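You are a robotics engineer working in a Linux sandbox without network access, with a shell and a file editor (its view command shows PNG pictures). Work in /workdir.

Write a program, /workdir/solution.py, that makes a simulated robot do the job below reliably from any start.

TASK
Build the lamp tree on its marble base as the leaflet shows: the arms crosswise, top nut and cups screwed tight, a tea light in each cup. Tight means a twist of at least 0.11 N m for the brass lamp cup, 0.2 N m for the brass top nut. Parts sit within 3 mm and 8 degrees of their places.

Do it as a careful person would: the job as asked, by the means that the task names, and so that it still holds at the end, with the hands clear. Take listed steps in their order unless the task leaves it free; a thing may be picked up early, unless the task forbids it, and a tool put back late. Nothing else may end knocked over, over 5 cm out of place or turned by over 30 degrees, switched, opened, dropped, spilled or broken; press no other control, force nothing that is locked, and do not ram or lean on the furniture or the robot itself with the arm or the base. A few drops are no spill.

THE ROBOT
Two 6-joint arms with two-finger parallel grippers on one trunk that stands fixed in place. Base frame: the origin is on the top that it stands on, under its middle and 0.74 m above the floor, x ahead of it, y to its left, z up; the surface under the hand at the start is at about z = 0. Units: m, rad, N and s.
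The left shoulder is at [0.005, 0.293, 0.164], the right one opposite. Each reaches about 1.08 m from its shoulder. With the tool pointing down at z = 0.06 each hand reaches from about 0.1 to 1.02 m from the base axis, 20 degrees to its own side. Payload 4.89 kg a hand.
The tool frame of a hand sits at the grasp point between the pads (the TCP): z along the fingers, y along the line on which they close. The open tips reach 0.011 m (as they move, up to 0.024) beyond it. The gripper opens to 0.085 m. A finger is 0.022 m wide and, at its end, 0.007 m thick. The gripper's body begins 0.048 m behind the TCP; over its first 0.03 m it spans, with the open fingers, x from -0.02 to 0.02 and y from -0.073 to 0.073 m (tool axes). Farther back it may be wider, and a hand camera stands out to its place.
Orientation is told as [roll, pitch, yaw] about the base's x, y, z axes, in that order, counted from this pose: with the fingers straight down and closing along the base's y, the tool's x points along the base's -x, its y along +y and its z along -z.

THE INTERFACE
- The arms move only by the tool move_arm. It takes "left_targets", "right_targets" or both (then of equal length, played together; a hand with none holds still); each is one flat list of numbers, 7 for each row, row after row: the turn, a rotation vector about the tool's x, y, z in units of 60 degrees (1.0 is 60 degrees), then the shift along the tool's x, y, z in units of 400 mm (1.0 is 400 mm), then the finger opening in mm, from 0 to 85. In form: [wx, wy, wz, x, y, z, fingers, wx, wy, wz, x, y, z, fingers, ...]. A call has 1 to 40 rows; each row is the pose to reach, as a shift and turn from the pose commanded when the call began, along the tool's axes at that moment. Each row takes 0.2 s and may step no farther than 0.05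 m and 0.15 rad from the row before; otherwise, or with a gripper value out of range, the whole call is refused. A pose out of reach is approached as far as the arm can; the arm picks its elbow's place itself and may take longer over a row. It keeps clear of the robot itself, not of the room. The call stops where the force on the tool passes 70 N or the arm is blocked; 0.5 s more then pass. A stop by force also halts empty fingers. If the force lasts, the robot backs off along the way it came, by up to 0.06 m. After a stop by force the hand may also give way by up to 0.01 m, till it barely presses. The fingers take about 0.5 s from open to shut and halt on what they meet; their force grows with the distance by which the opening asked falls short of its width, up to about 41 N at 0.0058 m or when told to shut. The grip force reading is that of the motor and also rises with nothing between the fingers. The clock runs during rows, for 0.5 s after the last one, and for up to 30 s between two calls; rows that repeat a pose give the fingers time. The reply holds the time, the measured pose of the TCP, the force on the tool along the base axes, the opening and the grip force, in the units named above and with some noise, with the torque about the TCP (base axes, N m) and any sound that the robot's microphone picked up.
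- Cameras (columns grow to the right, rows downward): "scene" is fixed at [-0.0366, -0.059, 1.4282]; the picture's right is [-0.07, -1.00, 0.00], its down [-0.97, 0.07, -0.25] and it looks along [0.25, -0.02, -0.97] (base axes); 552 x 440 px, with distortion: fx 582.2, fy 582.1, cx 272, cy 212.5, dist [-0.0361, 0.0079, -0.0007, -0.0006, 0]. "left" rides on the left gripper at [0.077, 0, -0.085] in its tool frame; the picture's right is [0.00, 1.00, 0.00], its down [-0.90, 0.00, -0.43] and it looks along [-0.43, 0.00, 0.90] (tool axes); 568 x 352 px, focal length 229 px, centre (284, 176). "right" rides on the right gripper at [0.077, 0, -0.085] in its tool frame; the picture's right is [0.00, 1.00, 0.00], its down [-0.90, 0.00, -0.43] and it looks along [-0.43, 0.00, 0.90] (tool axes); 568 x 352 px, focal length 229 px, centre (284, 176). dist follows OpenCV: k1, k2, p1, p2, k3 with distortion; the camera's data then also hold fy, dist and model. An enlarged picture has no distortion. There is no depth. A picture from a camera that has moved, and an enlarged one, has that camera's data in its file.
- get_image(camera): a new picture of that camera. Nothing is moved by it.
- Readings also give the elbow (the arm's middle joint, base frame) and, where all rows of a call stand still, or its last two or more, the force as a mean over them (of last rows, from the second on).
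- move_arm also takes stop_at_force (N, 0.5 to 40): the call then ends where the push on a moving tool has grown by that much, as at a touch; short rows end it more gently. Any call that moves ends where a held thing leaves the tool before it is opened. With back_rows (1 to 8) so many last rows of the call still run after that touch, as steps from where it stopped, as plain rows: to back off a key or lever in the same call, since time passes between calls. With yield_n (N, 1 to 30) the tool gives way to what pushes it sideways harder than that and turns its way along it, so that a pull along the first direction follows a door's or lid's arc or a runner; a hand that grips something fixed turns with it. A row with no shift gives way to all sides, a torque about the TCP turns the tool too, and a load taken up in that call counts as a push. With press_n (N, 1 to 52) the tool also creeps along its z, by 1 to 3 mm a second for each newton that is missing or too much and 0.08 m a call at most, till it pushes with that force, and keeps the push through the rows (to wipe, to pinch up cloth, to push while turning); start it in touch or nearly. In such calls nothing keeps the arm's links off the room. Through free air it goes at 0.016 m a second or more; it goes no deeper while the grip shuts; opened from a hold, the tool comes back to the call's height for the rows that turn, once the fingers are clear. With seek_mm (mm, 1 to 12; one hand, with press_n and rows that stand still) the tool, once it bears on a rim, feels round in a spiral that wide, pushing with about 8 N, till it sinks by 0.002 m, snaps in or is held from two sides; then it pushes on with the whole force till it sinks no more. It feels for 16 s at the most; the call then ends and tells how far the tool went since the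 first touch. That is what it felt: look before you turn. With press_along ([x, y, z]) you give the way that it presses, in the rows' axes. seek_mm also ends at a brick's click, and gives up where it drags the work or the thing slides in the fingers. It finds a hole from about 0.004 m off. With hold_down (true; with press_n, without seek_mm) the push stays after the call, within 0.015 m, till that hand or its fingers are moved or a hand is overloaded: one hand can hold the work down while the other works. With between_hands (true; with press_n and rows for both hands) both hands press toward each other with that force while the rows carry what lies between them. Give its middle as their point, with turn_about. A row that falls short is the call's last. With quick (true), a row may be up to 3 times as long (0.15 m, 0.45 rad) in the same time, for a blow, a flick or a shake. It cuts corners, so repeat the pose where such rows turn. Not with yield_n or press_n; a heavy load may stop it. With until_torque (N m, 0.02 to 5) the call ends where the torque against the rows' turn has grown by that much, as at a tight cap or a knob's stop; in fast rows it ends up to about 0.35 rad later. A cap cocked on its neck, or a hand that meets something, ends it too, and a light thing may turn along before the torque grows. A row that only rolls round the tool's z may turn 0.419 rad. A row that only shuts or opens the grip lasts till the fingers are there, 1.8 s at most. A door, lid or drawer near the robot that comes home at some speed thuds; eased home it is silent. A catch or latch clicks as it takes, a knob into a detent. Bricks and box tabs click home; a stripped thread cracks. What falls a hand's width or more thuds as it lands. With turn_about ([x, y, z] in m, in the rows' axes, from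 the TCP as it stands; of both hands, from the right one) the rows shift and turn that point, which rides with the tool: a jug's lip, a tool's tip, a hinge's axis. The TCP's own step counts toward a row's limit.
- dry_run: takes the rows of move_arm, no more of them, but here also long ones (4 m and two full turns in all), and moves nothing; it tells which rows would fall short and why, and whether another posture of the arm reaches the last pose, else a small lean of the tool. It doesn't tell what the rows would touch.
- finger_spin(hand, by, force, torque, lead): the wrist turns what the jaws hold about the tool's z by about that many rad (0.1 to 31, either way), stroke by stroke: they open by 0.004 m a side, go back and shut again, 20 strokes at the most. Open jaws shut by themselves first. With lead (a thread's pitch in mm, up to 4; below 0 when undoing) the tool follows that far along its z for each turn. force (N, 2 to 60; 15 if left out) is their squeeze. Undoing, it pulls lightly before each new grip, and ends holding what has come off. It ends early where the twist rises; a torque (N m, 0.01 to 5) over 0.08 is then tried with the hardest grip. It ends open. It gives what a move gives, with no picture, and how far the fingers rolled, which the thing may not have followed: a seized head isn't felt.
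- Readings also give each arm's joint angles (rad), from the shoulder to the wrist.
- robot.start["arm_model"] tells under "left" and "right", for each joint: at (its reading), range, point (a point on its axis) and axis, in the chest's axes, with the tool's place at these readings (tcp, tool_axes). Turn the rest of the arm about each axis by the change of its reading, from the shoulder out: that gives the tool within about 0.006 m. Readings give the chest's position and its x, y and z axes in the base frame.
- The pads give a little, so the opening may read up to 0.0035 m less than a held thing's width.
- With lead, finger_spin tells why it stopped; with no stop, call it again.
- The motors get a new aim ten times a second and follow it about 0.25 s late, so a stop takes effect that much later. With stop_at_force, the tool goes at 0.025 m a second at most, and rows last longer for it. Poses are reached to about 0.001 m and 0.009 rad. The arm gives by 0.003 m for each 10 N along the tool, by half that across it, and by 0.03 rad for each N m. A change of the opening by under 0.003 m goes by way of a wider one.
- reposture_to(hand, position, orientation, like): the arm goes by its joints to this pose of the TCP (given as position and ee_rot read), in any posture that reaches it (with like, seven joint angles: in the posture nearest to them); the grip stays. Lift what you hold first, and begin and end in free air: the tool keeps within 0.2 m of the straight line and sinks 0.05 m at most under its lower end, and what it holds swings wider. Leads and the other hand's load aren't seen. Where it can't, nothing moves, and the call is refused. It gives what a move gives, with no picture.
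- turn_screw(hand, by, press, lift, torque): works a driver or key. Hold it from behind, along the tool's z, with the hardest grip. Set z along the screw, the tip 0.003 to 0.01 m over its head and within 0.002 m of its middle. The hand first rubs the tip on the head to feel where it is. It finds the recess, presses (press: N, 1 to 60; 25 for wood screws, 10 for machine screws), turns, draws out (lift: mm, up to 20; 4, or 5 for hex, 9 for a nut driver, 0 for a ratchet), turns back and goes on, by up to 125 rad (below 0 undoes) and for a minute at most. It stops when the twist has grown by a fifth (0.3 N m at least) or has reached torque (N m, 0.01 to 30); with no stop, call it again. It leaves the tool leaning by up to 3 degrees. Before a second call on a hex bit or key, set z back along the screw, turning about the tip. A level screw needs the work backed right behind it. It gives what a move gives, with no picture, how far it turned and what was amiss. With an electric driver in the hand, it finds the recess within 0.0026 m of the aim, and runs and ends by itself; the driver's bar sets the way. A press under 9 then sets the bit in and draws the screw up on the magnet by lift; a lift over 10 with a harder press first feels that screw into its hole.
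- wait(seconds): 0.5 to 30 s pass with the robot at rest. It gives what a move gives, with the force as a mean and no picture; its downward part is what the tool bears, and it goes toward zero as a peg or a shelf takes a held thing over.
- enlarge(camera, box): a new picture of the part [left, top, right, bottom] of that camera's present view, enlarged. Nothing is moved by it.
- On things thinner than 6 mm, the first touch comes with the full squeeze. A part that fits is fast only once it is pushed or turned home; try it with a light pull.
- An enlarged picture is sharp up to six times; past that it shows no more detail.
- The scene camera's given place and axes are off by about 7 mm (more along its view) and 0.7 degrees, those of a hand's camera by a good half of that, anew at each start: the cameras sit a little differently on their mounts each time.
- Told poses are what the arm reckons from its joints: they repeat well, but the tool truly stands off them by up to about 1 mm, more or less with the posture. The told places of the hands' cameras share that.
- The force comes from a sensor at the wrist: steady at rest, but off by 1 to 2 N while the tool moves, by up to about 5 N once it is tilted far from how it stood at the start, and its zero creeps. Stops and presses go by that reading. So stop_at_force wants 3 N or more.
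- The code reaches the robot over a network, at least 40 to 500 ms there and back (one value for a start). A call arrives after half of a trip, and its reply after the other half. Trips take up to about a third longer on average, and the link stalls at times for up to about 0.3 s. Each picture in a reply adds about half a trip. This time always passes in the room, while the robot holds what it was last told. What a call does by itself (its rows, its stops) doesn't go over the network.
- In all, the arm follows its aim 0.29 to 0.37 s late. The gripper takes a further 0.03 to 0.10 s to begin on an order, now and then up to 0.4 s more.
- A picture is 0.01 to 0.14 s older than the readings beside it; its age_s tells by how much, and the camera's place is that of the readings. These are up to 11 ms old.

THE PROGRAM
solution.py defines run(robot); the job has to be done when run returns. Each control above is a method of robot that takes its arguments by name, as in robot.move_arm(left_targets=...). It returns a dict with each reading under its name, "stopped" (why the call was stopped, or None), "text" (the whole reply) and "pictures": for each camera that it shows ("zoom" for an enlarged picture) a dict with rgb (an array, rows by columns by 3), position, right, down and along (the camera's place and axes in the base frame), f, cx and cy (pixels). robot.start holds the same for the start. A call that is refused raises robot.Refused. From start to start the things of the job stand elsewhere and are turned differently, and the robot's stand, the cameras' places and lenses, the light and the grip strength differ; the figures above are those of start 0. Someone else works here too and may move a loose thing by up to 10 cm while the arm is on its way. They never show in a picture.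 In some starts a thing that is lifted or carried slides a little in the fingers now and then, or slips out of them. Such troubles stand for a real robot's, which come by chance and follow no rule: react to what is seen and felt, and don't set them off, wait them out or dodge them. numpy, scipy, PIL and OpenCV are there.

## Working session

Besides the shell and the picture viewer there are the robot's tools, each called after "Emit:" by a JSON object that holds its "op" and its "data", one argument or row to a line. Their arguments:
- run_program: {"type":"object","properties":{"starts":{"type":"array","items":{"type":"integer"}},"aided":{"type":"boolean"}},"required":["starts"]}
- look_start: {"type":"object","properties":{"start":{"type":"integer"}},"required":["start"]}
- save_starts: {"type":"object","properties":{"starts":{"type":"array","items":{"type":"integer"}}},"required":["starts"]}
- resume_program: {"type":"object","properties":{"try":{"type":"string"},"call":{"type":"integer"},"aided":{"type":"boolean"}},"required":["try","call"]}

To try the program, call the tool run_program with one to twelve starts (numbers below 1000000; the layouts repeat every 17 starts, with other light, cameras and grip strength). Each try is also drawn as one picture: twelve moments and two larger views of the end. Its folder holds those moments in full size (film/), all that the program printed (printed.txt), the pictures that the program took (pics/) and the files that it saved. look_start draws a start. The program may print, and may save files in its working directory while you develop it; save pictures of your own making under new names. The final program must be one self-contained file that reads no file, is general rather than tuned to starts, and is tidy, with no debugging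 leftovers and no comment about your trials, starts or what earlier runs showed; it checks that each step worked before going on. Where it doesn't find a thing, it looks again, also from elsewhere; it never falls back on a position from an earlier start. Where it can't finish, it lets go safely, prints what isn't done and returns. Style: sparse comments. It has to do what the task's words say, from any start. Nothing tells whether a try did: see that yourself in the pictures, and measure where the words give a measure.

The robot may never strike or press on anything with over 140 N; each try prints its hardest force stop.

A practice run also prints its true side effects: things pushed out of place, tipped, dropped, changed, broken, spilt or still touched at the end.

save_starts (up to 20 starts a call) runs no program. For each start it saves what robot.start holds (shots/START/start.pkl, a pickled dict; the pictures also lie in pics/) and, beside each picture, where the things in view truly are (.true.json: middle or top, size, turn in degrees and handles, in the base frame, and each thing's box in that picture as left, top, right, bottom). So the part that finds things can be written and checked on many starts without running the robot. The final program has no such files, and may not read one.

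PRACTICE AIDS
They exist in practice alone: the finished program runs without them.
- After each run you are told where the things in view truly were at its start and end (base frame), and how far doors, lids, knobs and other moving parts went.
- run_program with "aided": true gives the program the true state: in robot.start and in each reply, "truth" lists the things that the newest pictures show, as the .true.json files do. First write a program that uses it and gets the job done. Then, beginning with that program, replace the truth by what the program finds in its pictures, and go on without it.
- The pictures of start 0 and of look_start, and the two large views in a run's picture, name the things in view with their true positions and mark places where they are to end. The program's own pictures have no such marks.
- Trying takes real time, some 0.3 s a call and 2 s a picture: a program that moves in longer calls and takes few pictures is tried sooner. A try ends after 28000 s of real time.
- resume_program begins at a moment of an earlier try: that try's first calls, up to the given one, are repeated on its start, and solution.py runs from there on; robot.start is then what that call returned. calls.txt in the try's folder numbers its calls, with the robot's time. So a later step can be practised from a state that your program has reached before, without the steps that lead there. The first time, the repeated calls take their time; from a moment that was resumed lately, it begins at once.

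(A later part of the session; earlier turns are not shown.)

```bash
cd /workdir && cat src/g_rig.py src/h_table.py src/i_scene.py src/j_hold.py
```

```text
# ---------------------------------------------------------------- moving, feeling and looking

HANDS = ("left", "right")
OTHER_HAND = {"left": "right", "right": "left"}
WIDE_OPEN = 0.085
STILL = (np.zeros(3), np.zeros(3))


class Load:
    """A held part, with its pose in the tool frame."""

    def __init__(self, part, hold, tool):
        self.kind, self.hold = part.kind, hold
        self.note(part, tool)

    def note(self, part, tool):
        self.inside = Part(self.kind, tool[1].T @ (part.place - tool[0]), tool[1].T @ part.frame)

    def part(self, tool):
        return Part(self.kind, tool[0] + tool[1] @ self.inside.place, tool[1] @ self.inside.frame)

    def tool_for(self, place, yaw):
        """The tool's place and frame that stand the part upright there."""
        frame = about_z(yaw) @ self.inside.frame.T
        return place - frame @ self.inside.place, frame

    def balls(self):
        balls = self.inside.balls()
        return np.c_[self.inside.at(balls[:, :3]), balls[:, 3]]


class Hand:
    """One hand's controls in terms of poses."""

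    def __init__(self, rig, name):
        self.rig, self.name, self.arm = rig, name, Arm(name, rig.reading)
        self.camera = Camera(rig.reading["pictures"][name], self.tool)
        self.asked, self.load = WIDE_OPEN, None

    @property
    def other(self):
        return self.rig.hands[OTHER_HAND[self.name]]

    def read(self, what):
        return np.array(self.rig.reading[f"{self.name}_{what}"])

    @property
    def tool(self):
        return self.read("position"), Rotation.from_euler("xyz", self.read("ee_rot")).as_matrix() @ DOWNWARD

    @property
    def pose(self):
        place, frame = self.tool
        return np.r_[place, yaw_and_tilt(frame)]

    @property
    def width(self):
        return float(self.read("grip_width"))

    @property
    def rolled(self):
        """The wrist's roll, counted clockwise."""
        return self.read("joint angles")[6] * self.arm.flip[1]

    def grips(self, kind):
        return -0.004 < self.width - WIDTH[kind] < 0.002

    def balls(self):
        return self.arm.balls(*self.tool, self.width, np.delete(self.read("joint angles"), 2))

    def send(self, steps, **options):
        """Plays rows of (turn, shift) in the tool's axes; tells why they stopped, or None."""
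        rows = [[*np.divide(spin, np.pi / 3), *np.divide(shift, 0.4), 1000 * self.asked] for spin, shift in steps]
        stopped = self.rig.move({self.name + "_targets": np.ravel(rows).tolist(), **options})
        if self.load and not self.grips(self.load.kind):
            raise Trouble(f"the {self.load.kind} slipped out of the fingers")
        return stopped

    def go(self, goal, swing):
        """Moves straight to a pose, swinging the yaw about that far."""
        for _ in range(8):
            now, (place, frame) = self.pose, self.tool
            swing += wrap(goal[3] - now[3] - swing)
            poses = between(now, np.r_[goal[:3], now[3] + swing, goal[4]], 0.04, 0.12)
            if self.send([(turn_vector(frame.T @ tool_frame(*p[3:])), frame.T @ (p[:3] - place)) for p in poses[:22]]):
                raise Trouble(f"the {self.name} arm was stopped on its way")
            swing -= poses[:22][-1, 3] - now[3]
            miss = self.pose - goal
            if len(poses) <= 22 and np.linalg.norm(miss[:3]) < 0.004 and np.abs(wrap(miss[3:])).max() < 0.03:
                return
        raise Trouble(f"the {self.name} arm did not get to its place")

    def shift(self, offset, spin=(0, 0, 0), step=0.02, **options):
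        """Shifts and turns the tool, both given in the base frame."""
        frame = self.tool[1]
        count = int(np.clip(np.ceil(max(np.linalg.norm(offset) / step, np.linalg.norm(spin) / 0.12)), 1, 40))
        return self.send([(s * frame.T @ spin, s * frame.T @ offset) for s in np.arange(1, count + 1) / count], **options)

    def align(self, place, frame):
        """A short move, as exact as the arm's smallest steps allow."""
        for _ in range(3):
            self.rig.settle()
            now, facing = self.tool
            spin = turn_vector(frame @ facing.T)
            if abs(place - now).max() < 0.00065 and abs(spin).max() < 0.006:
                return
            if self.shift(place - now, spin):
                raise Trouble(f"the {self.name} arm was stopped on its way")

    def twist(self, angle, axis, lead=0.0, step=0.14, **options):
        """Turns the tool clockwise round an upright axis, sinking by lead for each turn."""
        place, frame = self.tool
        angles = np.linspace(0, angle, int(np.clip(np.ceil(abs(angle) / step), 1, 40)) + 1)[1:]
        shifts = [axis + about_z(-a) @ (place - axis) - lead * a / (2 * np.pi) * UP - place for a in angles]
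        return self.send([(-a * frame[2], frame.T @ shift) for a, shift in zip(angles, shifts)], **options)

    def roll(self, angle):
        angles = np.linspace(0, angle, int(abs(angle) / 0.4) + 2)[1:]
        if self.send([(a * UP, np.zeros(3)) for a in angles]):
            raise Trouble(f"the {self.name} arm was stopped on its way")

    def grip(self, opening):
        if opening != self.asked:
            self.asked = opening
            self.send([STILL])

    def force(self):
        self.rig.settle()
        return self.read("ft_force")

    def torque(self):
        """The torque against a clockwise turn."""
        self.rig.settle()
        return self.read("ft_torque")[2]

    def view(self, pose):
        tool = pose[:3], tool_frame(*pose[3:])
        balls = np.vstack([self.arm.balls(*tool, self.width), self.other.balls(), MAST])
        return View(self.camera, tool, balls, [self.load.part(tool)] if self.load else [])

    def picture(self, points=None):
        """A picture; with points, enlarged to hold them."""
        self.rig.settle()
        if points is None:
            data = self.rig.robot.get_image(camera=self.name)["pictures"][self.name]
        else:
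            view = View(self.camera, self.tool, MAST, [])
            pixels = np.clip(view.project(np.reshape(points, (-1, 3))), 0, view.size)
            half = view.size / 2 * np.clip(((np.ptp(pixels, axis=0) + 6) / view.size).max(), 1 / 6, 1)
            middle = np.clip((pixels.min(0) + pixels.max(0)) / 2, half, view.size - half)
            box = np.round(np.r_[middle - half, middle + half]).astype(int).tolist()
            data = self.rig.robot.enlarge(camera=self.name, box=box)["pictures"]["zoom"]
        balls = np.vstack([self.balls(), self.other.balls(), MAST])
        return Picture(data, self.camera, self.tool[0], balls, [self.load.part(self.tool)] if self.load else [])


class Rig:
    """The robot with its newest readings."""

    def __init__(self, robot):
        self.robot, self.reading, self.settled = robot, robot.start, True
        self.hands = {name: Hand(self, name) for name in HANDS}

    def move(self, arguments):
        try:
            self.reading, self.settled = self.robot.move_arm(**arguments), False
        except self.robot.Refused as refusal:
            raise Trouble(f"a move was refused ({refusal})") from refusal
        return self.reading["stopped"]

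    def settle(self):
        if not self.settled:
            self.reading, self.settled = self.robot.wait(seconds=0.5), True


# ---------------------------------------------------------------- the table and what else stands on it

class Table:
    """A map of where the cameras have seen bare felt, and the obstacles that follow from it."""

    CELL = 0.005
    XS, YS = np.arange(0.0, 1.0, CELL), np.arange(-1.1, 1.1, CELL)
    POINTS = np.dstack(np.broadcast_arrays(XS[:, None], YS, 0.0))

    def __init__(self, arms):
        self.clear()
        feet = [(arm.shoulder * arm.flip)[:2] for arm in arms]
        self.explained = np.any([np.linalg.norm(self.POINTS[..., :2] - foot, axis=2) < 0.1 for foot in feet + [(0, 0)]], 0)
        self.least = min(y for _, y in feet) - 0.115, max(y for _, y in feet) + 0.115, 0.55
        self.bounds, self.prisms = self.least, []

    def clear(self):
        self.felt, self.covered = (np.zeros(self.POINTS.shape[:2], bool) for _ in range(2))

    def add(self, picture):
        pixels = np.round(picture.project(self.POINTS)).astype(int)
        shown = ((pixels >= 0) & (pixels < picture.size)).all(2) & ((self.POINTS - picture.eye) @ picture.axes[:, 2] > 0.05)
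        shown &= np.linalg.norm((self.POINTS - picture.eye)[..., :2], axis=2) < 2 * picture.eye[2]
        columns, rows = np.clip(pixels, 0, picture.size - 1).transpose(2, 0, 1)
        shown &= ~picture.hidden()[rows, columns]
        felt = ndimage.binary_opening(picture.colours == FELT, iterations=2)[rows, columns]
        self.felt |= shown & felt
        self.covered |= shown & ~felt

    def update(self, parts):
        for part in parts:
            self.explained |= gap_to_prisms(self.POINTS + (part.place[2] + 0.005) * UP, np.array(part.prisms()[:1])) < 0.015
        rows = self.felt[(self.XS > 0.2) & (self.XS < 0.5) & self.felt.any(1)]
        if not len(rows):
            return
        right, left = self.YS[rows.argmax(1)], self.YS[::-1][rows[:, ::-1].argmax(1)]
        far = np.where(self.felt.any(0), self.XS[::-1][self.felt[::-1].argmax(0)], 0)
        right, left, back = np.percentile(right, 35), np.percentile(left, 65), np.percentile(far[far > 0], 92)
        self.bounds = min(right, self.least[0]), max(left, self.least[1]), max(back, self.least[2])
        within = (self.YS > right + 0.015) & (self.YS < left - 0.015)
        far = np.maximum(ndimage.median_filter(far, 5), 0.35)
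        self.prisms = self._leaning(far, within & (far < self.bounds[2] - 0.04)) + self._lying(within & (self.XS[:, None] < far - 0.01))

    def _leaning(self, far, blocked):
        """Whatever ends the felt before the back wall is taken to slope up from there."""
        prisms, back = [], self.bounds[2]
        for (run,) in ndimage.find_objects(ndimage.label(blocked)[0]):
            first = run.start
            for last in range(run.start, run.stop):
                if last + 1 == run.stop or np.ptp(far[first:last + 2]) > 0.011:
                    front, low, high = far[first:last + 1].min(), self.YS[first], self.YS[last]
                    prisms.append(prism(((front + back) / 2, (low + high) / 2), ((back - front) / 2, (high - low + self.CELL) / 2),
                                        high=0.28, slope=1.45))
                    first = last + 1
        return prisms

    def _lying(self, area):
        mask = cv2.morphologyEx((area & self.covered & ~self.felt & ~self.explained).astype(np.uint8), cv2.MORPH_OPEN, np.ones((3, 3)))
        prisms = []
        for outline in cv2.findContours(mask, cv2.RETR_EXTERNAL, cv2.CHAIN_APPROX_SIMPLE)[0]:
            middle, sides, angle = cv2.minAreaRect(self.POINTS[outline[:, 0, 1], outline[:, 0, 0], :2].astype(np.float32))
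            prisms.append(prism(middle, np.divide(sides, 2), np.radians(angle), radius=self.CELL, high=0.035))
        return prisms

    def bare(self, places, radius):
        """Whether the felt was seen free this far round each place."""
        room = ndimage.distance_transform_edt(np.pad(self.felt, 1))[1:-1, 1:-1] * self.CELL
        cells = np.round((places[:, :2] - self.POINTS[0, 0, :2]) / self.CELL).astype(int)
        return room[tuple(np.clip(cells, 0, np.array(room.shape) - 1).T)] > radius


# ---------------------------------------------------------------- what is where

COUNT = {"red bead": 1, "long arm": 1, "green bead": 1, "short arm": 1, "top nut": 1, "cup": 4, "tea light": 4}
CONVINCING = 0.57


def match(picture, part, doubt, covers):
    """Fits a part that lies on its own; tells how well edges and colours then agree with it (0 to 1)."""
    support = fit([part], [picture], doubt, covers)
    return likeness(picture, part, picture.hidden(covers)) * np.sqrt(support)


class Scene:
    """The tree, base first, and the loose parts, as last seen."""

    def __init__(self, arms):
        self.table, self.tree, self.loose = Table(arms), [], []
        self.tree_lost, self.last_seen = True, {}

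    def lying(self, kind):
        return [part for part in self.loose if part.kind == kind]

    def missing(self):
        present = [part.kind for part in self.tree + self.loose]
        return [kind for kind, count in COUNT.items() if present.count(kind) < count]

    def forget(self, part):
        self.loose.remove(part)
        self.last_seen[part.kind] = part.place

    def look(self, hand, for_loose=True):
        """Brings all that the hand's camera shows up to date; returns the picture."""
        picture = hand.picture()
        self.table.add(picture)
        if self.tree_lost or bare_share(picture, self.tree[0], picture.hidden(self.tree[1:])) > 0.04:
            self._find_tree(hand, picture)
        hidden = picture.hidden(self.tree)
        for part in [part for part in self.loose if bare_share(picture, part, hidden) > 0.45]:
            self.forget(part)
        for kind in self.missing() * for_loose:
            self._find_loose(hand, picture, kind)
        self.table.update(self.tree + self.loose)
        return picture

    def _find_tree(self, hand, picture):
        self.tree_lost = True
        guess = slab_guess(picture, picture.hidden())
        if guess is None:
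            return
        zoom, trials = hand.picture(guess.surroundings(0.03)), []
        for quarters in range(4 if len(self.tree) > 2 else 1):
            tree = [part.copy() for part in self.tree or [guess]]
            spin = wrap(heading(guess.frame) - heading(tree[0].frame), np.pi / 2) + quarters * np.pi / 2
            move_together(tree, guess.place - tree[0].place, spin * UP)
            support = fit(tree, [zoom], [0.014, 0.014, 0, 0, 0, 0.07])
            trials.append((likeness(zoom, tree[0], zoom.hidden(tree[1:])) * np.sqrt(support) - 0.01 * abs(spin), tree))
        merit, tree = max(trials, key=lambda trial: trial[0])
        if merit > 0.4:
            self.tree, self.tree_lost = self.tree or tree, False
            for part, found in zip(self.tree, tree):
                part.place, part.frame = found.place, found.frame

    def _find_loose(self, hand, picture, kind):
        hidden, found = picture.hidden(self.tree + self.loose), []
        room = COUNT[kind] - [part.kind for part in self.tree + self.loose + picture.held].count(kind)
        for part in guesses(picture, kind, hidden) if room else ():
            if not in_full_view(picture, part, hidden) or likeness(picture, part, hidden) < 0.4:
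                continue
            zoom = hand.picture(part.surroundings(0.02))
            found.append((match(zoom, part, [0.012, 0.012, 0.002, 0, 0, 0.06], self.tree + self.loose), part))
            part.place[2] = 0
        found.sort(key=lambda entry: -entry[0])
        self.loose += [part for merit, part in found[:room] if merit > CONVINCING]

    def refine(self, hand, part):
        """Measures a loose part from close by; forgets it if it isn't there."""
        others = [other for other in self.tree + self.loose if other is not part]
        zoom = hand.picture(part.surroundings(0.014))
        match(zoom, part, [0.008, 0.008, 0.004, 0, 0, 0.04], others)
        part.place = zoom.eye + (part.place - zoom.eye) * zoom.eye[2] / (zoom.eye[2] - part.place[2])
        if match(zoom, part, [0.001, 0.001, 0, 0, 0, 0.01], others) < CONVINCING:
            self.forget(part)
        return part in self.loose


# ---------------------------------------------------------------- holds and seats

class Hold:
    """How the fingers take an upright part: they touch it at a height, at some depth behind their tips."""

    def __init__(self, kind, height, depth, tilt=0.0, along=0.0, aside=0.0):
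        self.kind, self.tilt = kind, tilt
        self.touch = np.array([along, 0, height])
        self.foot = tool_frame(0.0, tilt) @ [aside, 0, fingertip(WIDTH[kind]) - depth] - self.touch

    def poses(self, place, yaws):
        """The hand's poses for the part with its foot at that place."""
        return np.c_[place - about_z(yaws) @ self.foot, yaws, np.full(len(yaws), self.tilt)]

    def pose(self, place, yaw):
        return self.poses(place, [yaw])[0]


# The beads and the long arm are held so that the post passes beside the hand.
FITTING_HOLD = {hold.kind: hold for hold in (
    Hold("red bead", 0.02, 0.0085, tilt=-0.95), Hold("green bead", 0.0275, 0.0135, tilt=-0.69),
    Hold("long arm", 0.009, 0.005, tilt=0.15, along=-0.044), Hold("short arm", 0.008, 0.0057),
    Hold("top nut", 0.008, 0.005), Hold("cup", 0.017, 0.009), Hold("tea light", 0.0145, 0.004))}


def shifting_holds(kind):
    """Holds that serve to bring a part to a better place, the most upright first."""
    height = {"red bead": 0.02, "green bead": 0.0275, "cup": 0.017, "tea light": 0.012}.get(kind, 0.011)
    for tilt, along in product((0, -0.3, 0.3, -0.6, 0.6, -0.9, 0.9), (0, -0.045, 0.045) if kind in BAR_REACH else (0,)):
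        depth = min(0.012, (height - 0.003 - 0.007 * abs(np.sin(tilt))) / np.cos(tilt))
        yield Hold(kind, height, depth, tilt, along, 0.004 * np.sign(tilt))


Thread = namedtuple("Thread", "pitch length torque")
THREAD = {"top nut": Thread(0.00125, 0.0075, 0.32), "cup": Thread(0.001, 0.0035, 0.26)}
ALL_YAWS = np.arange(-np.pi, np.pi, np.pi / 24)


class Seat:
    """Where a part belongs: on which guide (the post, a stud or a cup), and how deep below that guide's top."""

    def __init__(self, kind, guide, height, depth, along=0.0, yaws=None):
        self.kind, self.guide, self.height, self.depth, self.along, self.turns = kind, guide, height, depth, along, yaws
        self.part = None

    @property
    def place(self):
        return np.r_[self.guide.at([self.along, 0, 0])[:2], self.height]

    @property
    def entry(self):
        return self.place + self.depth * UP

    @property
    def yaws(self):
        return ALL_YAWS if self.turns is None else heading(self.guide.frame) + np.array(self.turns)

    def ring(self, radius):
        """Points round the guide's top."""
        rim = about_z(np.arange(8) * np.pi / 4) @ [radius, 0, 0]
        return np.vstack([self.entry + rim + 0.001 * UP, self.entry + rim - 0.007 * UP])


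def on_post(kind, base, quarter=0):
    height = {"red bead": 0.032, "long arm": 0.072, "green bead": 0.087, "short arm": 0.142, "top nut": 0.157}[kind]
    turns = np.pi / 2 * quarter + np.array([0, np.pi]) if kind in BAR_REACH else None
    return Seat(kind, base, height, TIP_TOP - height, yaws=turns)


def on_stud(arm, side):
    return Seat("cup", arm, arm.place[2] + BAR_TOP, HEIGHT[arm.kind] - BAR_TOP, side * (BAR_REACH[arm.kind] - STUD_INSET))


def in_cup(cup):
    return Seat("tea light", cup, cup.place[2] + CUP_FLOOR, HEIGHT["cup"] - CUP_FLOOR)
```

```bash
cd /workdir && cat src/k_move.py src/l_handle.py src/m_build.py
```

```text
# ---------------------------------------------------------------- getting about and searching

CRUISE = 0.265


class Mover:
    """Moves one hand at a time while the other rests aloft."""

    def __init__(self, robot):
        self.rig = Rig(robot)
        self.hands = list(self.rig.hands.values())
        self.scene = Scene([hand.arm for hand in self.hands])
        self.rests = {hand: self.rest_pose(hand) for hand in self.hands}

    def rest_pose(self, hand):
        table = self.scene.table
        poses = np.array([[0.33, -y * hand.arm.flip[1], 0.55, 0, 0] for y in np.arange(0.48, 0.2, -0.02)])
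        slack = Space(hand.arm, hand_balls(WIDE_OPEN), table.prisms, MAST, table.bounds).slack(poses)
        return poses[np.argmax(np.minimum(slack, 0.025))]

    def space(self, hand, tool_balls, parts, other_balls=None):
        """The room among those parts; unless told otherwise, the other arm is taken to be at rest."""
        if other_balls is None:
            rest = self.rests[hand.other]
            other_balls = hand.other.arm.balls(rest[:3], tool_frame(*rest[3:]), WIDE_OPEN)
        table = self.scene.table
        prisms = table.prisms + [prism for part in parts for prism in part.prisms()]
        return Space(hand.arm, tool_balls, prisms, np.vstack([MAST, other_balls]), table.bounds)

    def present_space(self, hand, other_balls=None):
        tool_balls = np.vstack([hand_balls(hand.width)] + ([hand.load.balls()] if hand.load else []))
        return self.space(hand, tool_balls, self.scene.tree + self.scene.loose, other_balls)

    def raised(self, hand, pose):
        """The pose lifted toward the cruising height as far as there is room."""
        poses = np.vstack([pose, between(pose, np.r_[pose[:2], max(pose[2], CRUISE), pose[3:]])])
        slack = self.present_space(hand).slack(poses)
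        return poses[np.logical_and.accumulate(slack >= min(0.008, slack[0] - 0.002))][-1]

    def _move(self, hand, goal):
        """Long ways lead over the top of the tree, wherever it may stand by then."""
        far = np.linalg.norm(goal[:2] - hand.pose[:2]) > 0.13 or abs(wrap(goal[3] - hand.pose[3])) > 0.8
        for aim in [self.raised(hand, hand.pose), self.raised(hand, goal)] * int(far) + [goal]:
            last = hand.pose
            if np.abs(wrap(aim - last)).max() < 0.004:
                continue
            corners = self.present_space(hand, hand.other.balls()).route(last, aim)
            if corners is None:
                raise Trouble(f"the {hand.name} arm has no clear way")
            for corner in corners:
                hand.go(corner, corner[3] - last[3])
                last = corner

    def rest(self, hand):
        if np.linalg.norm(hand.pose[:3] - self.rests[hand][:3]) > 0.01:
            self._move(hand, self.rests[hand])

    def travel(self, hand, goal):
        self.rest(hand.other)
        self._move(hand, goal)

    def viewpoint(self, hand, poses, points, covers=()):
        """Among the free poses, the first that shows the points about as well as any; or None."""
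        best, most = None, 0.4
        for pose in poses[self.present_space(hand).slack(poses) > 0.01]:
            share = hand.view(pose).shows(points, covers).mean()
            if share > most + 0.1:
                best, most = pose, share
            if most > 0.9:
                break
        return best

    def search(self, found, near=None, views=12, for_loose=True):
        """Looks from one place after another, wherever most is still unseen, until found() holds."""
        if found():
            return True
        right, left, back = self.scene.table.bounds
        spots = np.array(list(product(np.arange(0.08, back, 0.04), np.arange(right + 0.02, left, 0.04), [0.02])))
        unseen = np.ones(len(spots)) if near is None else 0.05 + np.exp(-((spots - near) ** 2).sum(1) / 0.15 ** 2)
        poses = np.array(list(product((0.22, 0.33, 0.44), np.arange(right + 0.1, left - 0.1, 0.13), [0.38], (0, -1.7, 1.7), [-0.3])))
        options = []
        for hand in [hand for hand in self.hands if not hand.other.load]:
            for pose in poses[self.present_space(hand).slack(poses) > 0.02]:
                view = hand.view(pose)
                options.append((hand, pose, view.shows(spots) & (np.linalg.norm((spots - view.eye)[:, :2], axis=1) < 0.3)))
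        for _ in range(min(views, len(options))):
            gains = [(unseen @ shown) / (1 + np.linalg.norm(hand.pose[:3] - pose[:3])) for hand, pose, shown in options]
            hand, pose, shown = options.pop(int(np.argmax(gains)))
            self.travel(hand, pose)
            self.scene.look(hand, for_loose)
            unseen[shown] *= 0.2
            if found():
                return True
        return False

    def find_tree(self, for_loose=True):
        near = self.scene.tree[0].place if self.scene.tree else None
        if not self.search(lambda: not self.scene.tree_lost, near, for_loose=for_loose):
            raise Trouble("the marble base was not found")

    def overlook(self, hand, for_loose):
        self.travel(hand, np.array([0.33, -0.25 * hand.arm.flip[1], 0.42, 0, -0.3]))
        self.scene.look(hand, for_loose)

    def calibrate(self, hand):
        offsets = sorted(product(np.arange(-0.15, 0.16, 0.05), np.arange(-0.15, 0.16, 0.05), (0, 0.4, -0.4)),
                         key=lambda offset: np.hypot(*offset[:2]) + 0.1 * abs(offset[2]))
        for attempt in range(4):
            self.find_tree(for_loose=False)
            base, pictures = self.scene.tree[0], []
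            mount = hand.camera.place, hand.camera.axes
            for yaw in (-2, 0, 2):
                poses = np.array([[*base.place[:2] + (x, y), 0.27 + 0.02 * attempt, yaw + swing, 0] for x, y, swing in offsets])
                pose = self.viewpoint(hand, poses, base.at(SHAPES["base"][0].rings[2]) + 0.003 * UP)
                if pose is not None:
                    self.travel(hand, pose)
                    pictures.append(hand.picture(base.surroundings(0.02)))
            if pictures and calibrate(base, pictures) > 0.7:
                return
            hand.camera.place, hand.camera.axes = mount
            self.scene.tree_lost = True
        raise Trouble(f"the {hand.name} camera could not be calibrated")

    def survey(self):
        """Finds the base, calibrates both cameras on it, then maps the table and the parts."""
        first = max(self.hands, key=lambda hand: -hand.pose[1] * hand.arm.flip[1])
        for hand in (first.other, first):
            hand.grip(WIDE_OPEN)
            self.overlook(hand, for_loose=False)
        self.rests = {hand: self.rest_pose(hand) for hand in self.hands}
        self.calibrate(first)
        self.calibrate(first.other)
        self.scene.table.clear()
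        for hand in (first.other, first):
            self.overlook(hand, for_loose=True)
        self.search(lambda: not self.scene.missing(), views=6)
        self.rests = {hand: self.rest_pose(hand) for hand in self.hands}


# ---------------------------------------------------------------- picking up and putting down

HOVER, PICK_PLAY, RELEASE_PLAY = 0.06, 0.016, 0.009
TIGHT, ROOMY = 0.003, 0.012
SIDE_GIVE = 0.00015  # metres for each newton
Approach = namedtuple("Approach", "room yaw swing")


class Handler(Mover):
    def room_above(self, hand, hold, place, yaws, play, parts, rise=HOVER):
        """For each yaw, the least clearance on the way straight down to the place."""
        heights = np.linspace(0, rise, int(rise / 0.035) + 2)
        poses = np.vstack([hold.poses(place + height * UP, yaws) for height in heights])
        return self.space(hand, hand_balls(WIDTH[hold.kind] + play), parts).slack(poses).reshape(len(heights), -1).min(0)

    @staticmethod
    def best_yaw(hand, yaws, rooms, swing=0.0):
        best = np.argmax(np.minimum(rooms, ROOMY) + 0.02 * np.minimum(rooms, 0.03) - 0.0003 * abs(wrap(yaws - hand.pose[3])))
        return Approach(min(rooms[best], ROOMY), yaws[best], swing)

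    def pick_approach(self, hand, part, hold):
        yaws = heading(part.frame) + np.array([0, np.pi]) if part.kind in BAR_REACH else ALL_YAWS
        others = [other for other in self.scene.tree + self.scene.loose if other is not part]
        return self.best_yaw(hand, yaws, self.room_above(hand, hold, part.place, yaws, PICK_PLAY, others))

    def pick(self, hand, part, hold):
        """Returns False if the part turns out not to lie where it can be taken so."""
        scene, yaw = self.scene, self.pick_approach(hand, part, hold).yaw
        hand.grip(WIDTH[part.kind] + PICK_PLAY)
        self.travel(hand, self.raised(hand, hold.pose(part.place + HOVER * UP, yaw)))
        scene.look(hand)
        for _ in range(3):
            approach = self.pick_approach(hand, part, hold)
            if part not in scene.loose or scene.tree_lost or approach.room < TIGHT:
                return False
            expected = part.place
            self.travel(hand, hold.pose(expected + HOVER * UP, approach.yaw))
            if scene.refine(hand, part) and np.linalg.norm(part.place - expected) < 0.004:
                break
        else:
            return False
        yaw = approach.yaw + (wrap(heading(part.frame) - approach.yaw, np.pi) if part.kind in BAR_REACH else 0)
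        place, frame = hold.pose(part.place, yaw)[:3], tool_frame(yaw, hold.tilt)
        hand.align(np.r_[place[:2], hand.pose[2]], frame)
        if hand.shift(place - hand.tool[0], step=0.004, stop_at_force=5):
            scene.forget(part)
            raise Trouble(f"the fingers met something beside the {part.kind}")
        hand.align(place, frame)
        hand.grip(0.0)
        scene.forget(part)
        if not hand.grips(part.kind):
            raise Trouble(f"the fingers missed the {part.kind}")
        hand.load = Load(Part(part.kind, part.place, about_z(yaw)), hold, hand.tool)
        hand.shift(HOVER * UP)
        return True

    def inspect(self, hand):
        """Measures how the load sits in the fingers; returns whether that is still as it was taken."""
        load = hand.load
        part, frame = load.part(hand.tool), hand.tool[1]
        touch = part.at(load.hold.touch)
        zoom = hand.picture(Part(part.kind, part.place, part.frame).surroundings(0.008))
        zoom.held = []
        trials = []
        for shift, tilt in ((0.0015, 0.02), (0.005, 0.1), (0.012, 0.3)):
            trial = part.copy()
            trials.append((fit([trial], [zoom], [shift, 0.0004, shift, 0.004, tilt, 0.004], axes=frame, pivot=touch), trial))
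        merit, part = max(trials, key=lambda trial: trial[0] - 10 * np.linalg.norm(trial[1].place - part.place))
        load.note(part, hand.tool)
        return True

    def lower(self, hand, height, depth):
        """Lets the load down until it rests at that height, giving way to what guides it over the given depth."""
        unloaded, jams = hand.force(), 0
        while jams < 5:
            gap = hand.load.part(hand.tool).place[2] - height
            if 0.012 < gap < depth - 0.016:
                way, step = min(gap - 0.006, 0.05), 0.004
            else:
                way, step = min(gap + 0.003, 0.022), 0.001
            stopped = hand.shift(-way * UP, step=step, stop_at_force=4 + 1.5 * jams)
            push = hand.force() - unloaded
            gap = hand.load.part(hand.tool).place[2] - height
            if gap < 0.0018 and (stopped or push[2] > 2):
                return
            if gap < -0.004:
                raise Trouble(f"the {hand.load.kind} found nothing to rest on")
            jams += bool(stopped)
            if stopped or np.linalg.norm(push[:2]) > 1:
                hand.shift(SIDE_GIVE * np.r_[push[:2], 2 * max(push[2], 0)])
        raise Trouble(f"the {hand.load.kind} jammed on its way down")

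    def let_go(self, hand, kind, rise):
        hand.load = None
        hand.grip(WIDTH[kind] + RELEASE_PLAY)
        hand.shift(rise * UP)

    def free_spot(self, hand, hold, takers):
        """A place and yaw at which the hand can stand a part so that one of the takers can pick it up for fitting."""
        table, parts = self.scene.table, self.scene.tree + self.scene.loose
        prisms = np.array(table.prisms + [prism for part in parts for prism in part.prisms()])
        prisms[:, 6] = 0
        places = table.POINTS[24::5, ::5].reshape(-1, 3)
        places = places[table.bare(places, 0.035)]
        gaps = gap_to_prisms(places, prisms)
        cost = np.linalg.norm(places[:, :2] - hand.pose[:2], axis=1) - 4 * np.minimum(gaps, 0.07) + 2 * np.maximum(0.3 - places[:, 0], 0)
        outline = about_z(ALL_YAWS) @ Part(hold.kind, np.zeros(3)).balls()[:, :3].T * [[1], [1], [0]]
        for place in places[np.argsort(cost)][:240:3]:
            points = (place + outline.transpose(0, 2, 1)).reshape(-1, 3)
            free = table.bare(points, 0.024) & (gap_to_prisms(points, prisms) > 0.035)
            rooms = np.where(free.reshape(len(ALL_YAWS), -1).all(1), 1.0, -1.0)
            if rooms.max() > 0:
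                rooms = np.minimum(rooms, self.room_above(hand, hold, place, ALL_YAWS, RELEASE_PLAY, parts))
            if rooms.max() > 0.01 and takers:
                again = np.max([self.room_above(taker, FITTING_HOLD[hold.kind], place, ALL_YAWS, PICK_PLAY, parts) for taker in takers], 0)
                either_way = np.maximum(again, np.roll(again, len(again) // 2))
                rooms = np.minimum(rooms, either_way if hold.kind in BAR_REACH else again.max())
            if rooms.max() > 0.01:
                return place, self.best_yaw(hand, ALL_YAWS, rooms).yaw
        return None

    def set_down(self, hand, takers=()):
        load, checked = hand.load, None
        for _ in range(4):
            spot = self.free_spot(hand, load.hold, takers) or self.free_spot(hand, load.hold, ())
            if spot is None:
                raise Trouble(f"there is no free place for the {load.kind}")
            if checked is not None and np.linalg.norm(spot[0] - checked) < 0.06:
                break
            self.travel(hand, self.raised(hand, load.hold.pose(spot[0] + HOVER * UP, spot[1])))
            self.scene.look(hand)
            checked = spot[0]
        place, yaw = spot
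        self.travel(hand, load.hold.pose(place + HOVER * UP, yaw))
        self.inspect(hand)
        hand.align(*load.tool_for(place + 0.01 * UP, yaw))
        self.lower(hand, 0.0, 0.0)
        self.scene.loose.append(Part(load.kind, place, about_z(yaw)))
        self.let_go(hand, load.kind, HOVER)

    def bring_nearer(self, kind, takers):
        """Moves a part that lies badly to where one of the takers can pick it up for fitting."""
        for least in (0.008, TIGHT):
            for hold, part, hand in product(shifting_holds(kind), self.scene.lying(kind), self.hands):
                if self.pick_approach(hand, part, hold).room > least and self.free_spot(hand, hold, takers):
                    if self.pick(hand, part, hold):
                        self.set_down(hand, takers)
                    return
        raise Trouble(f"no hand can get at the {kind}")


# ---------------------------------------------------------------- the job

class Builder(Handler):
    def seat_approach(self, hand, seat, tree=None):
        """The best yaw for fitting a part; for a thread also how far the hand can swing round it."""
        beneath = seat.place - 0.004 * UP
        parts = [part for part in (tree or self.scene.tree) + self.scene.loose
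                 if part.kind == "base" or gap_to_prisms(beneath, np.array(part.prisms())) > 0]
        rooms = self.room_above(hand, FITTING_HOLD[seat.kind], seat.place, seat.yaws, RELEASE_PLAY, parts, seat.depth + 0.04)
        for steps in (18, 15, 12, 10, 8, 6, 4, 2) if seat.kind in THREAD else (0,):
            swing = 2 * steps * (ALL_YAWS[1] - ALL_YAWS[0])
            approach = self.best_yaw(hand, seat.yaws, ndimage.minimum_filter1d(rooms, 2 * steps + 1, mode="wrap"), swing)
            if approach.room > 0.007:
                break
        return approach

    def fetch(self, seat):
        """Picks up a part for the seat with a hand that can fit it there; returns that hand."""
        scene, hold = self.scene, FITTING_HOLD[seat.kind]
        for _ in range(8):
            self.find_tree()
            if not self.search(lambda: scene.lying(seat.kind), scene.last_seen.get(seat.kind)):
                raise Trouble(f"no {seat.kind} was found")
            fits = {hand: self.seat_approach(hand, seat) for hand in self.hands}
            takers = [hand for hand in self.hands if fits[hand].room > TIGHT]
            if not takers:
                raise Trouble(f"no hand can reach the place of the {seat.kind}")
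            options = [(self.pick_approach(hand, part, hold).room, hand, part) for hand in takers for part in scene.lying(seat.kind)]
            room, hand, part = max(options, key=lambda option: (
                option[0] > TIGHT, option[0] + fits[option[1]].room + 0.001 * fits[option[1]].swing
                - 0.003 * np.linalg.norm(option[1].pose[:3] - option[2].place)))
            if room <= TIGHT:
                self.bring_nearer(seat.kind, takers)
            elif self.pick(hand, part, hold):
                return hand
        raise Trouble(f"the {seat.kind} could not be picked up")

    def top_view(self, hand, yaw, tilt):
        """A pose over the tree from which the camera sees the marble slab."""
        base = self.scene.tree[0]
        offsets = sorted(product((0, 0.05, -0.05, 0.1, -0.1, 0.15, -0.15), repeat=2), key=np.linalg.norm)
        poses = np.array([[*base.place[:2] + offset, CRUISE + 0.01, yaw, tilt] for offset in offsets])
        outline = [[x, y, SLAB_TOP] for x, y in product(np.linspace(-SLAB_HALF, SLAB_HALF, 5), repeat=2) if max(abs(x), abs(y)) > 0.05]
        pose = self.viewpoint(hand, poses, base.at(outline), self.scene.tree[1:])
        if pose is None:
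            raise Trouble("the marble base can't be seen")
        return pose

    def side_view(self, hand, seat, yaw, side):
        """A pose beside the one for fitting, from which the camera sees the guide's top past the load."""
        offsets = sorted(product((0.02, 0.04, 0, -0.02), side * np.array([0.04, 0.025, 0.055, 0]), (0.03, 0.06, 0.1)),
                         key=lambda offset: abs(abs(offset[1]) - 0.04) + offset[2])
        poses = np.array([FITTING_HOLD[seat.kind].pose(seat.entry + about_z(yaw) @ offset, yaw) for offset in offsets])
        covers = [part for part in self.scene.tree if part is not seat.guide]
        pose = self.viewpoint(hand, poses, seat.ring(0.024 if seat.guide.kind == "cup" else 0.012), covers)
        if pose is None:
            raise Trouble(f"the place of the {seat.kind} can't be seen")
        return pose

    def aim(self, hand, seat):
        """Measures the seat's guide from two sides; returns the approach, or None if this hand can't get there."""
        scene = self.scene
        for _ in range(5):
            self.find_tree()
            approach, expected = self.seat_approach(hand, seat), seat.place
            if approach.room <= TIGHT:
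                return None
            self.travel(hand, self.top_view(hand, approach.yaw, hand.load.hold.tilt))
            picture = scene.look(hand)
            if scene.tree_lost or np.linalg.norm(seat.place - expected) > 0.005:
                continue
            fit(scene.tree, [picture], [0.007, 0.007, 0, 0, 0, 0.04])
            zooms = []
            for side in (-1, 1):
                self.travel(hand, self.side_view(hand, seat, approach.yaw, side))
                zooms.append(hand.picture(seat.ring(0.034)))
            guide, level = seat.guide, seat.guide.place[2]
            doubt = [0.004, 0.004, 0.001, 0, 0, 0.03 if guide.kind in BAR_REACH else 0.003]
            support = fit([guide], zooms, doubt, [part for part in scene.tree if part is not guide], pivot=seat.entry)
            guide.place[2] = level
            if support > 0.45:
                return approach._replace(yaw=seat.yaws[np.argmin(abs(wrap(seat.yaws - approach.yaw)))])
            scene.tree_lost = True
        raise Trouble(f"the place of the {seat.kind} was not found")

    def put(self, hand, seat):
        """Brings the load onto its seat and keeps hold of it; returns the approach, or None if it must be taken anew."""
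        approach = self.aim(hand, seat)
        if approach is None:
            return None
        self.travel(hand, hand.load.hold.pose(seat.entry + 0.028 * UP, approach.yaw))
        if not self.inspect(hand):
            return None
        hand.align(*hand.load.tool_for(seat.entry + 0.004 * UP, approach.yaw))
        standing_out = THREAD[seat.kind].length if seat.kind in THREAD else 0
        self.lower(hand, seat.height + standing_out, seat.depth - standing_out)
        return approach

    @staticmethod
    def tighten(hand, thread, axis, end):
        """A slow stroke with the hardest grip; returns whether the twist got high enough."""
        unloaded = hand.torque()
        hand.grip(0.0)
        end = min(end, hand.rolled + 0.8)
        for _ in range(8):
            lacking = thread.torque - (hand.torque() - unloaded)
            if lacking <= 0 or hand.rolled > end - 0.03:
                break
            hand.twist(end - hand.rolled, axis, step=0.02, until_torque=max(lacking, 0.06))
        return hand.torque() - unloaded >= thread.torque - 0.04

    def screw(self, hand, seat, approach):
        """Turns the part down its thread, stroke by stroke, until it is tight."""
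        thread, hold, width = THREAD[seat.kind], FITTING_HOLD[seat.kind], WIDTH[seat.kind]
        axis, hand.load = np.r_[hand.load.part(hand.tool).place[:2], seat.height], None
        end, yaw = hand.rolled + approach.swing / 2, approach.yaw + approach.swing / 2
        turns, snug = 0.0, False
        while turns < thread.length / thread.pitch + 3:
            before = hand.rolled
            if not snug:
                snug = hand.twist(end - before, axis, thread.pitch, until_torque=0.12) or turns > thread.length / thread.pitch + 1
            elif self.tighten(hand, thread, axis, end):
                return turns + (hand.rolled - before) / (2 * np.pi)
            else:
                snug = False
            turns += (hand.rolled - before) / (2 * np.pi)
            hand.grip(width + RELEASE_PLAY)
            hand.roll(end - approach.swing - hand.rolled)
            hand.align(hold.pose(axis, yaw)[:3], tool_frame(yaw, 0.0))
            if not snug:
                hand.grip(width - 0.0035)
        raise Trouble(f"the {seat.kind} turns without getting tight")

    def seated(self, hand, seat, yaw):
        """The part as the camera shows it on its seat, or None."""
        part = Part(seat.kind, seat.place, about_z(yaw))
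        zoom = hand.picture(part.surroundings(0.012))
        support = fit([part], [zoom], [0.001, 0.001, 0.005, 0, 0, 0.04 * (seat.kind in BAR_REACH)], self.scene.tree)
        part.place[2] = seat.height
        return part

    def get_clear(self):
        """After a mishap: lifts the hands straight out of where they are."""
        for hand in self.hands:
            if hand.load and not hand.grips(hand.load.kind):
                self.scene.last_seen[hand.load.kind] = hand.load.part(hand.tool).place * [1, 1, 0]
                hand.load = None
            if not hand.load and hand.asked < hand.width + 0.002:
                hand.grip(min(hand.width + RELEASE_PLAY, WIDE_OPEN))
            if hand.pose[2] < CRUISE - 0.01:
                hand.shift((CRUISE - hand.pose[2]) * UP, step=0.005, stop_at_force=10)

    def install(self, seat):
        for attempt in range(6):
            try:
                hand = next((hand for hand in self.hands if hand.load), None) or self.fetch(seat)
                approach = self.put(hand, seat)
                if approach is None:
                    self.set_down(hand, self.hands)
                    continue
                if seat.kind in THREAD:
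                    self.screw(hand, seat, approach)
                yaw = hand.pose[3]
                self.let_go(hand, seat.kind, max(seat.depth, HEIGHT[seat.kind]) + 0.03)
                seat.part = self.seated(hand, seat, yaw)
                self.scene.tree.append(seat.part)
                return seat.part
            except Trouble as trouble:
                print(f"{trouble}; trying again")
                self.get_clear()
        raise Trouble(f"the {seat.kind} could not be fitted")

    def best_quarter(self):
        """Which way the long arm should point so that the hands get at both arms and all four studs."""
        base, merits = self.scene.tree[0], []
        for quarter in (0, 1):
            tree, approaches = list(self.scene.tree), []
            for kind, way in (("long arm", quarter), ("green bead", 0), ("short arm", 1 - quarter), ("top nut", 0)):
                seat = on_post(kind, base, way)
                approaches.append([self.seat_approach(hand, seat, tree) for hand in self.hands])
                tree.append(Part(kind, seat.place, about_z(seat.yaws[0])))
            for arm, side in product((tree[-4], tree[-2]), (-1, 1)):
                approaches.append([self.seat_approach(hand, on_stud(arm, side), tree) for hand in self.hands])
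            rooms = [max(min(approach.room, 0.006) for approach in pair) for pair in approaches]
            swings = [max(approach.swing for approach in pair) for pair in approaches[4:]]
            merits.append((min(rooms), min(swings), sum(swings)))
        return int(merits[1] > merits[0])

    def build(self):
        self.survey()
        base = self.scene.tree[0]
        self.install(on_post("red bead", base))
        quarter = self.best_quarter()
        long_arm = self.install(on_post("long arm", base, quarter))
        self.install(on_post("green bead", base))
        short_arm = self.install(on_post("short arm", base, 1 - quarter))
        self.install(on_post("top nut", base))
        cups = [self.install(on_stud(arm, side)) for arm, side in product((long_arm, short_arm), (-1, 1))]
        for cup in cups:
            self.install(in_cup(cup))
        for hand in self.hands:
            self.rest(hand)
```

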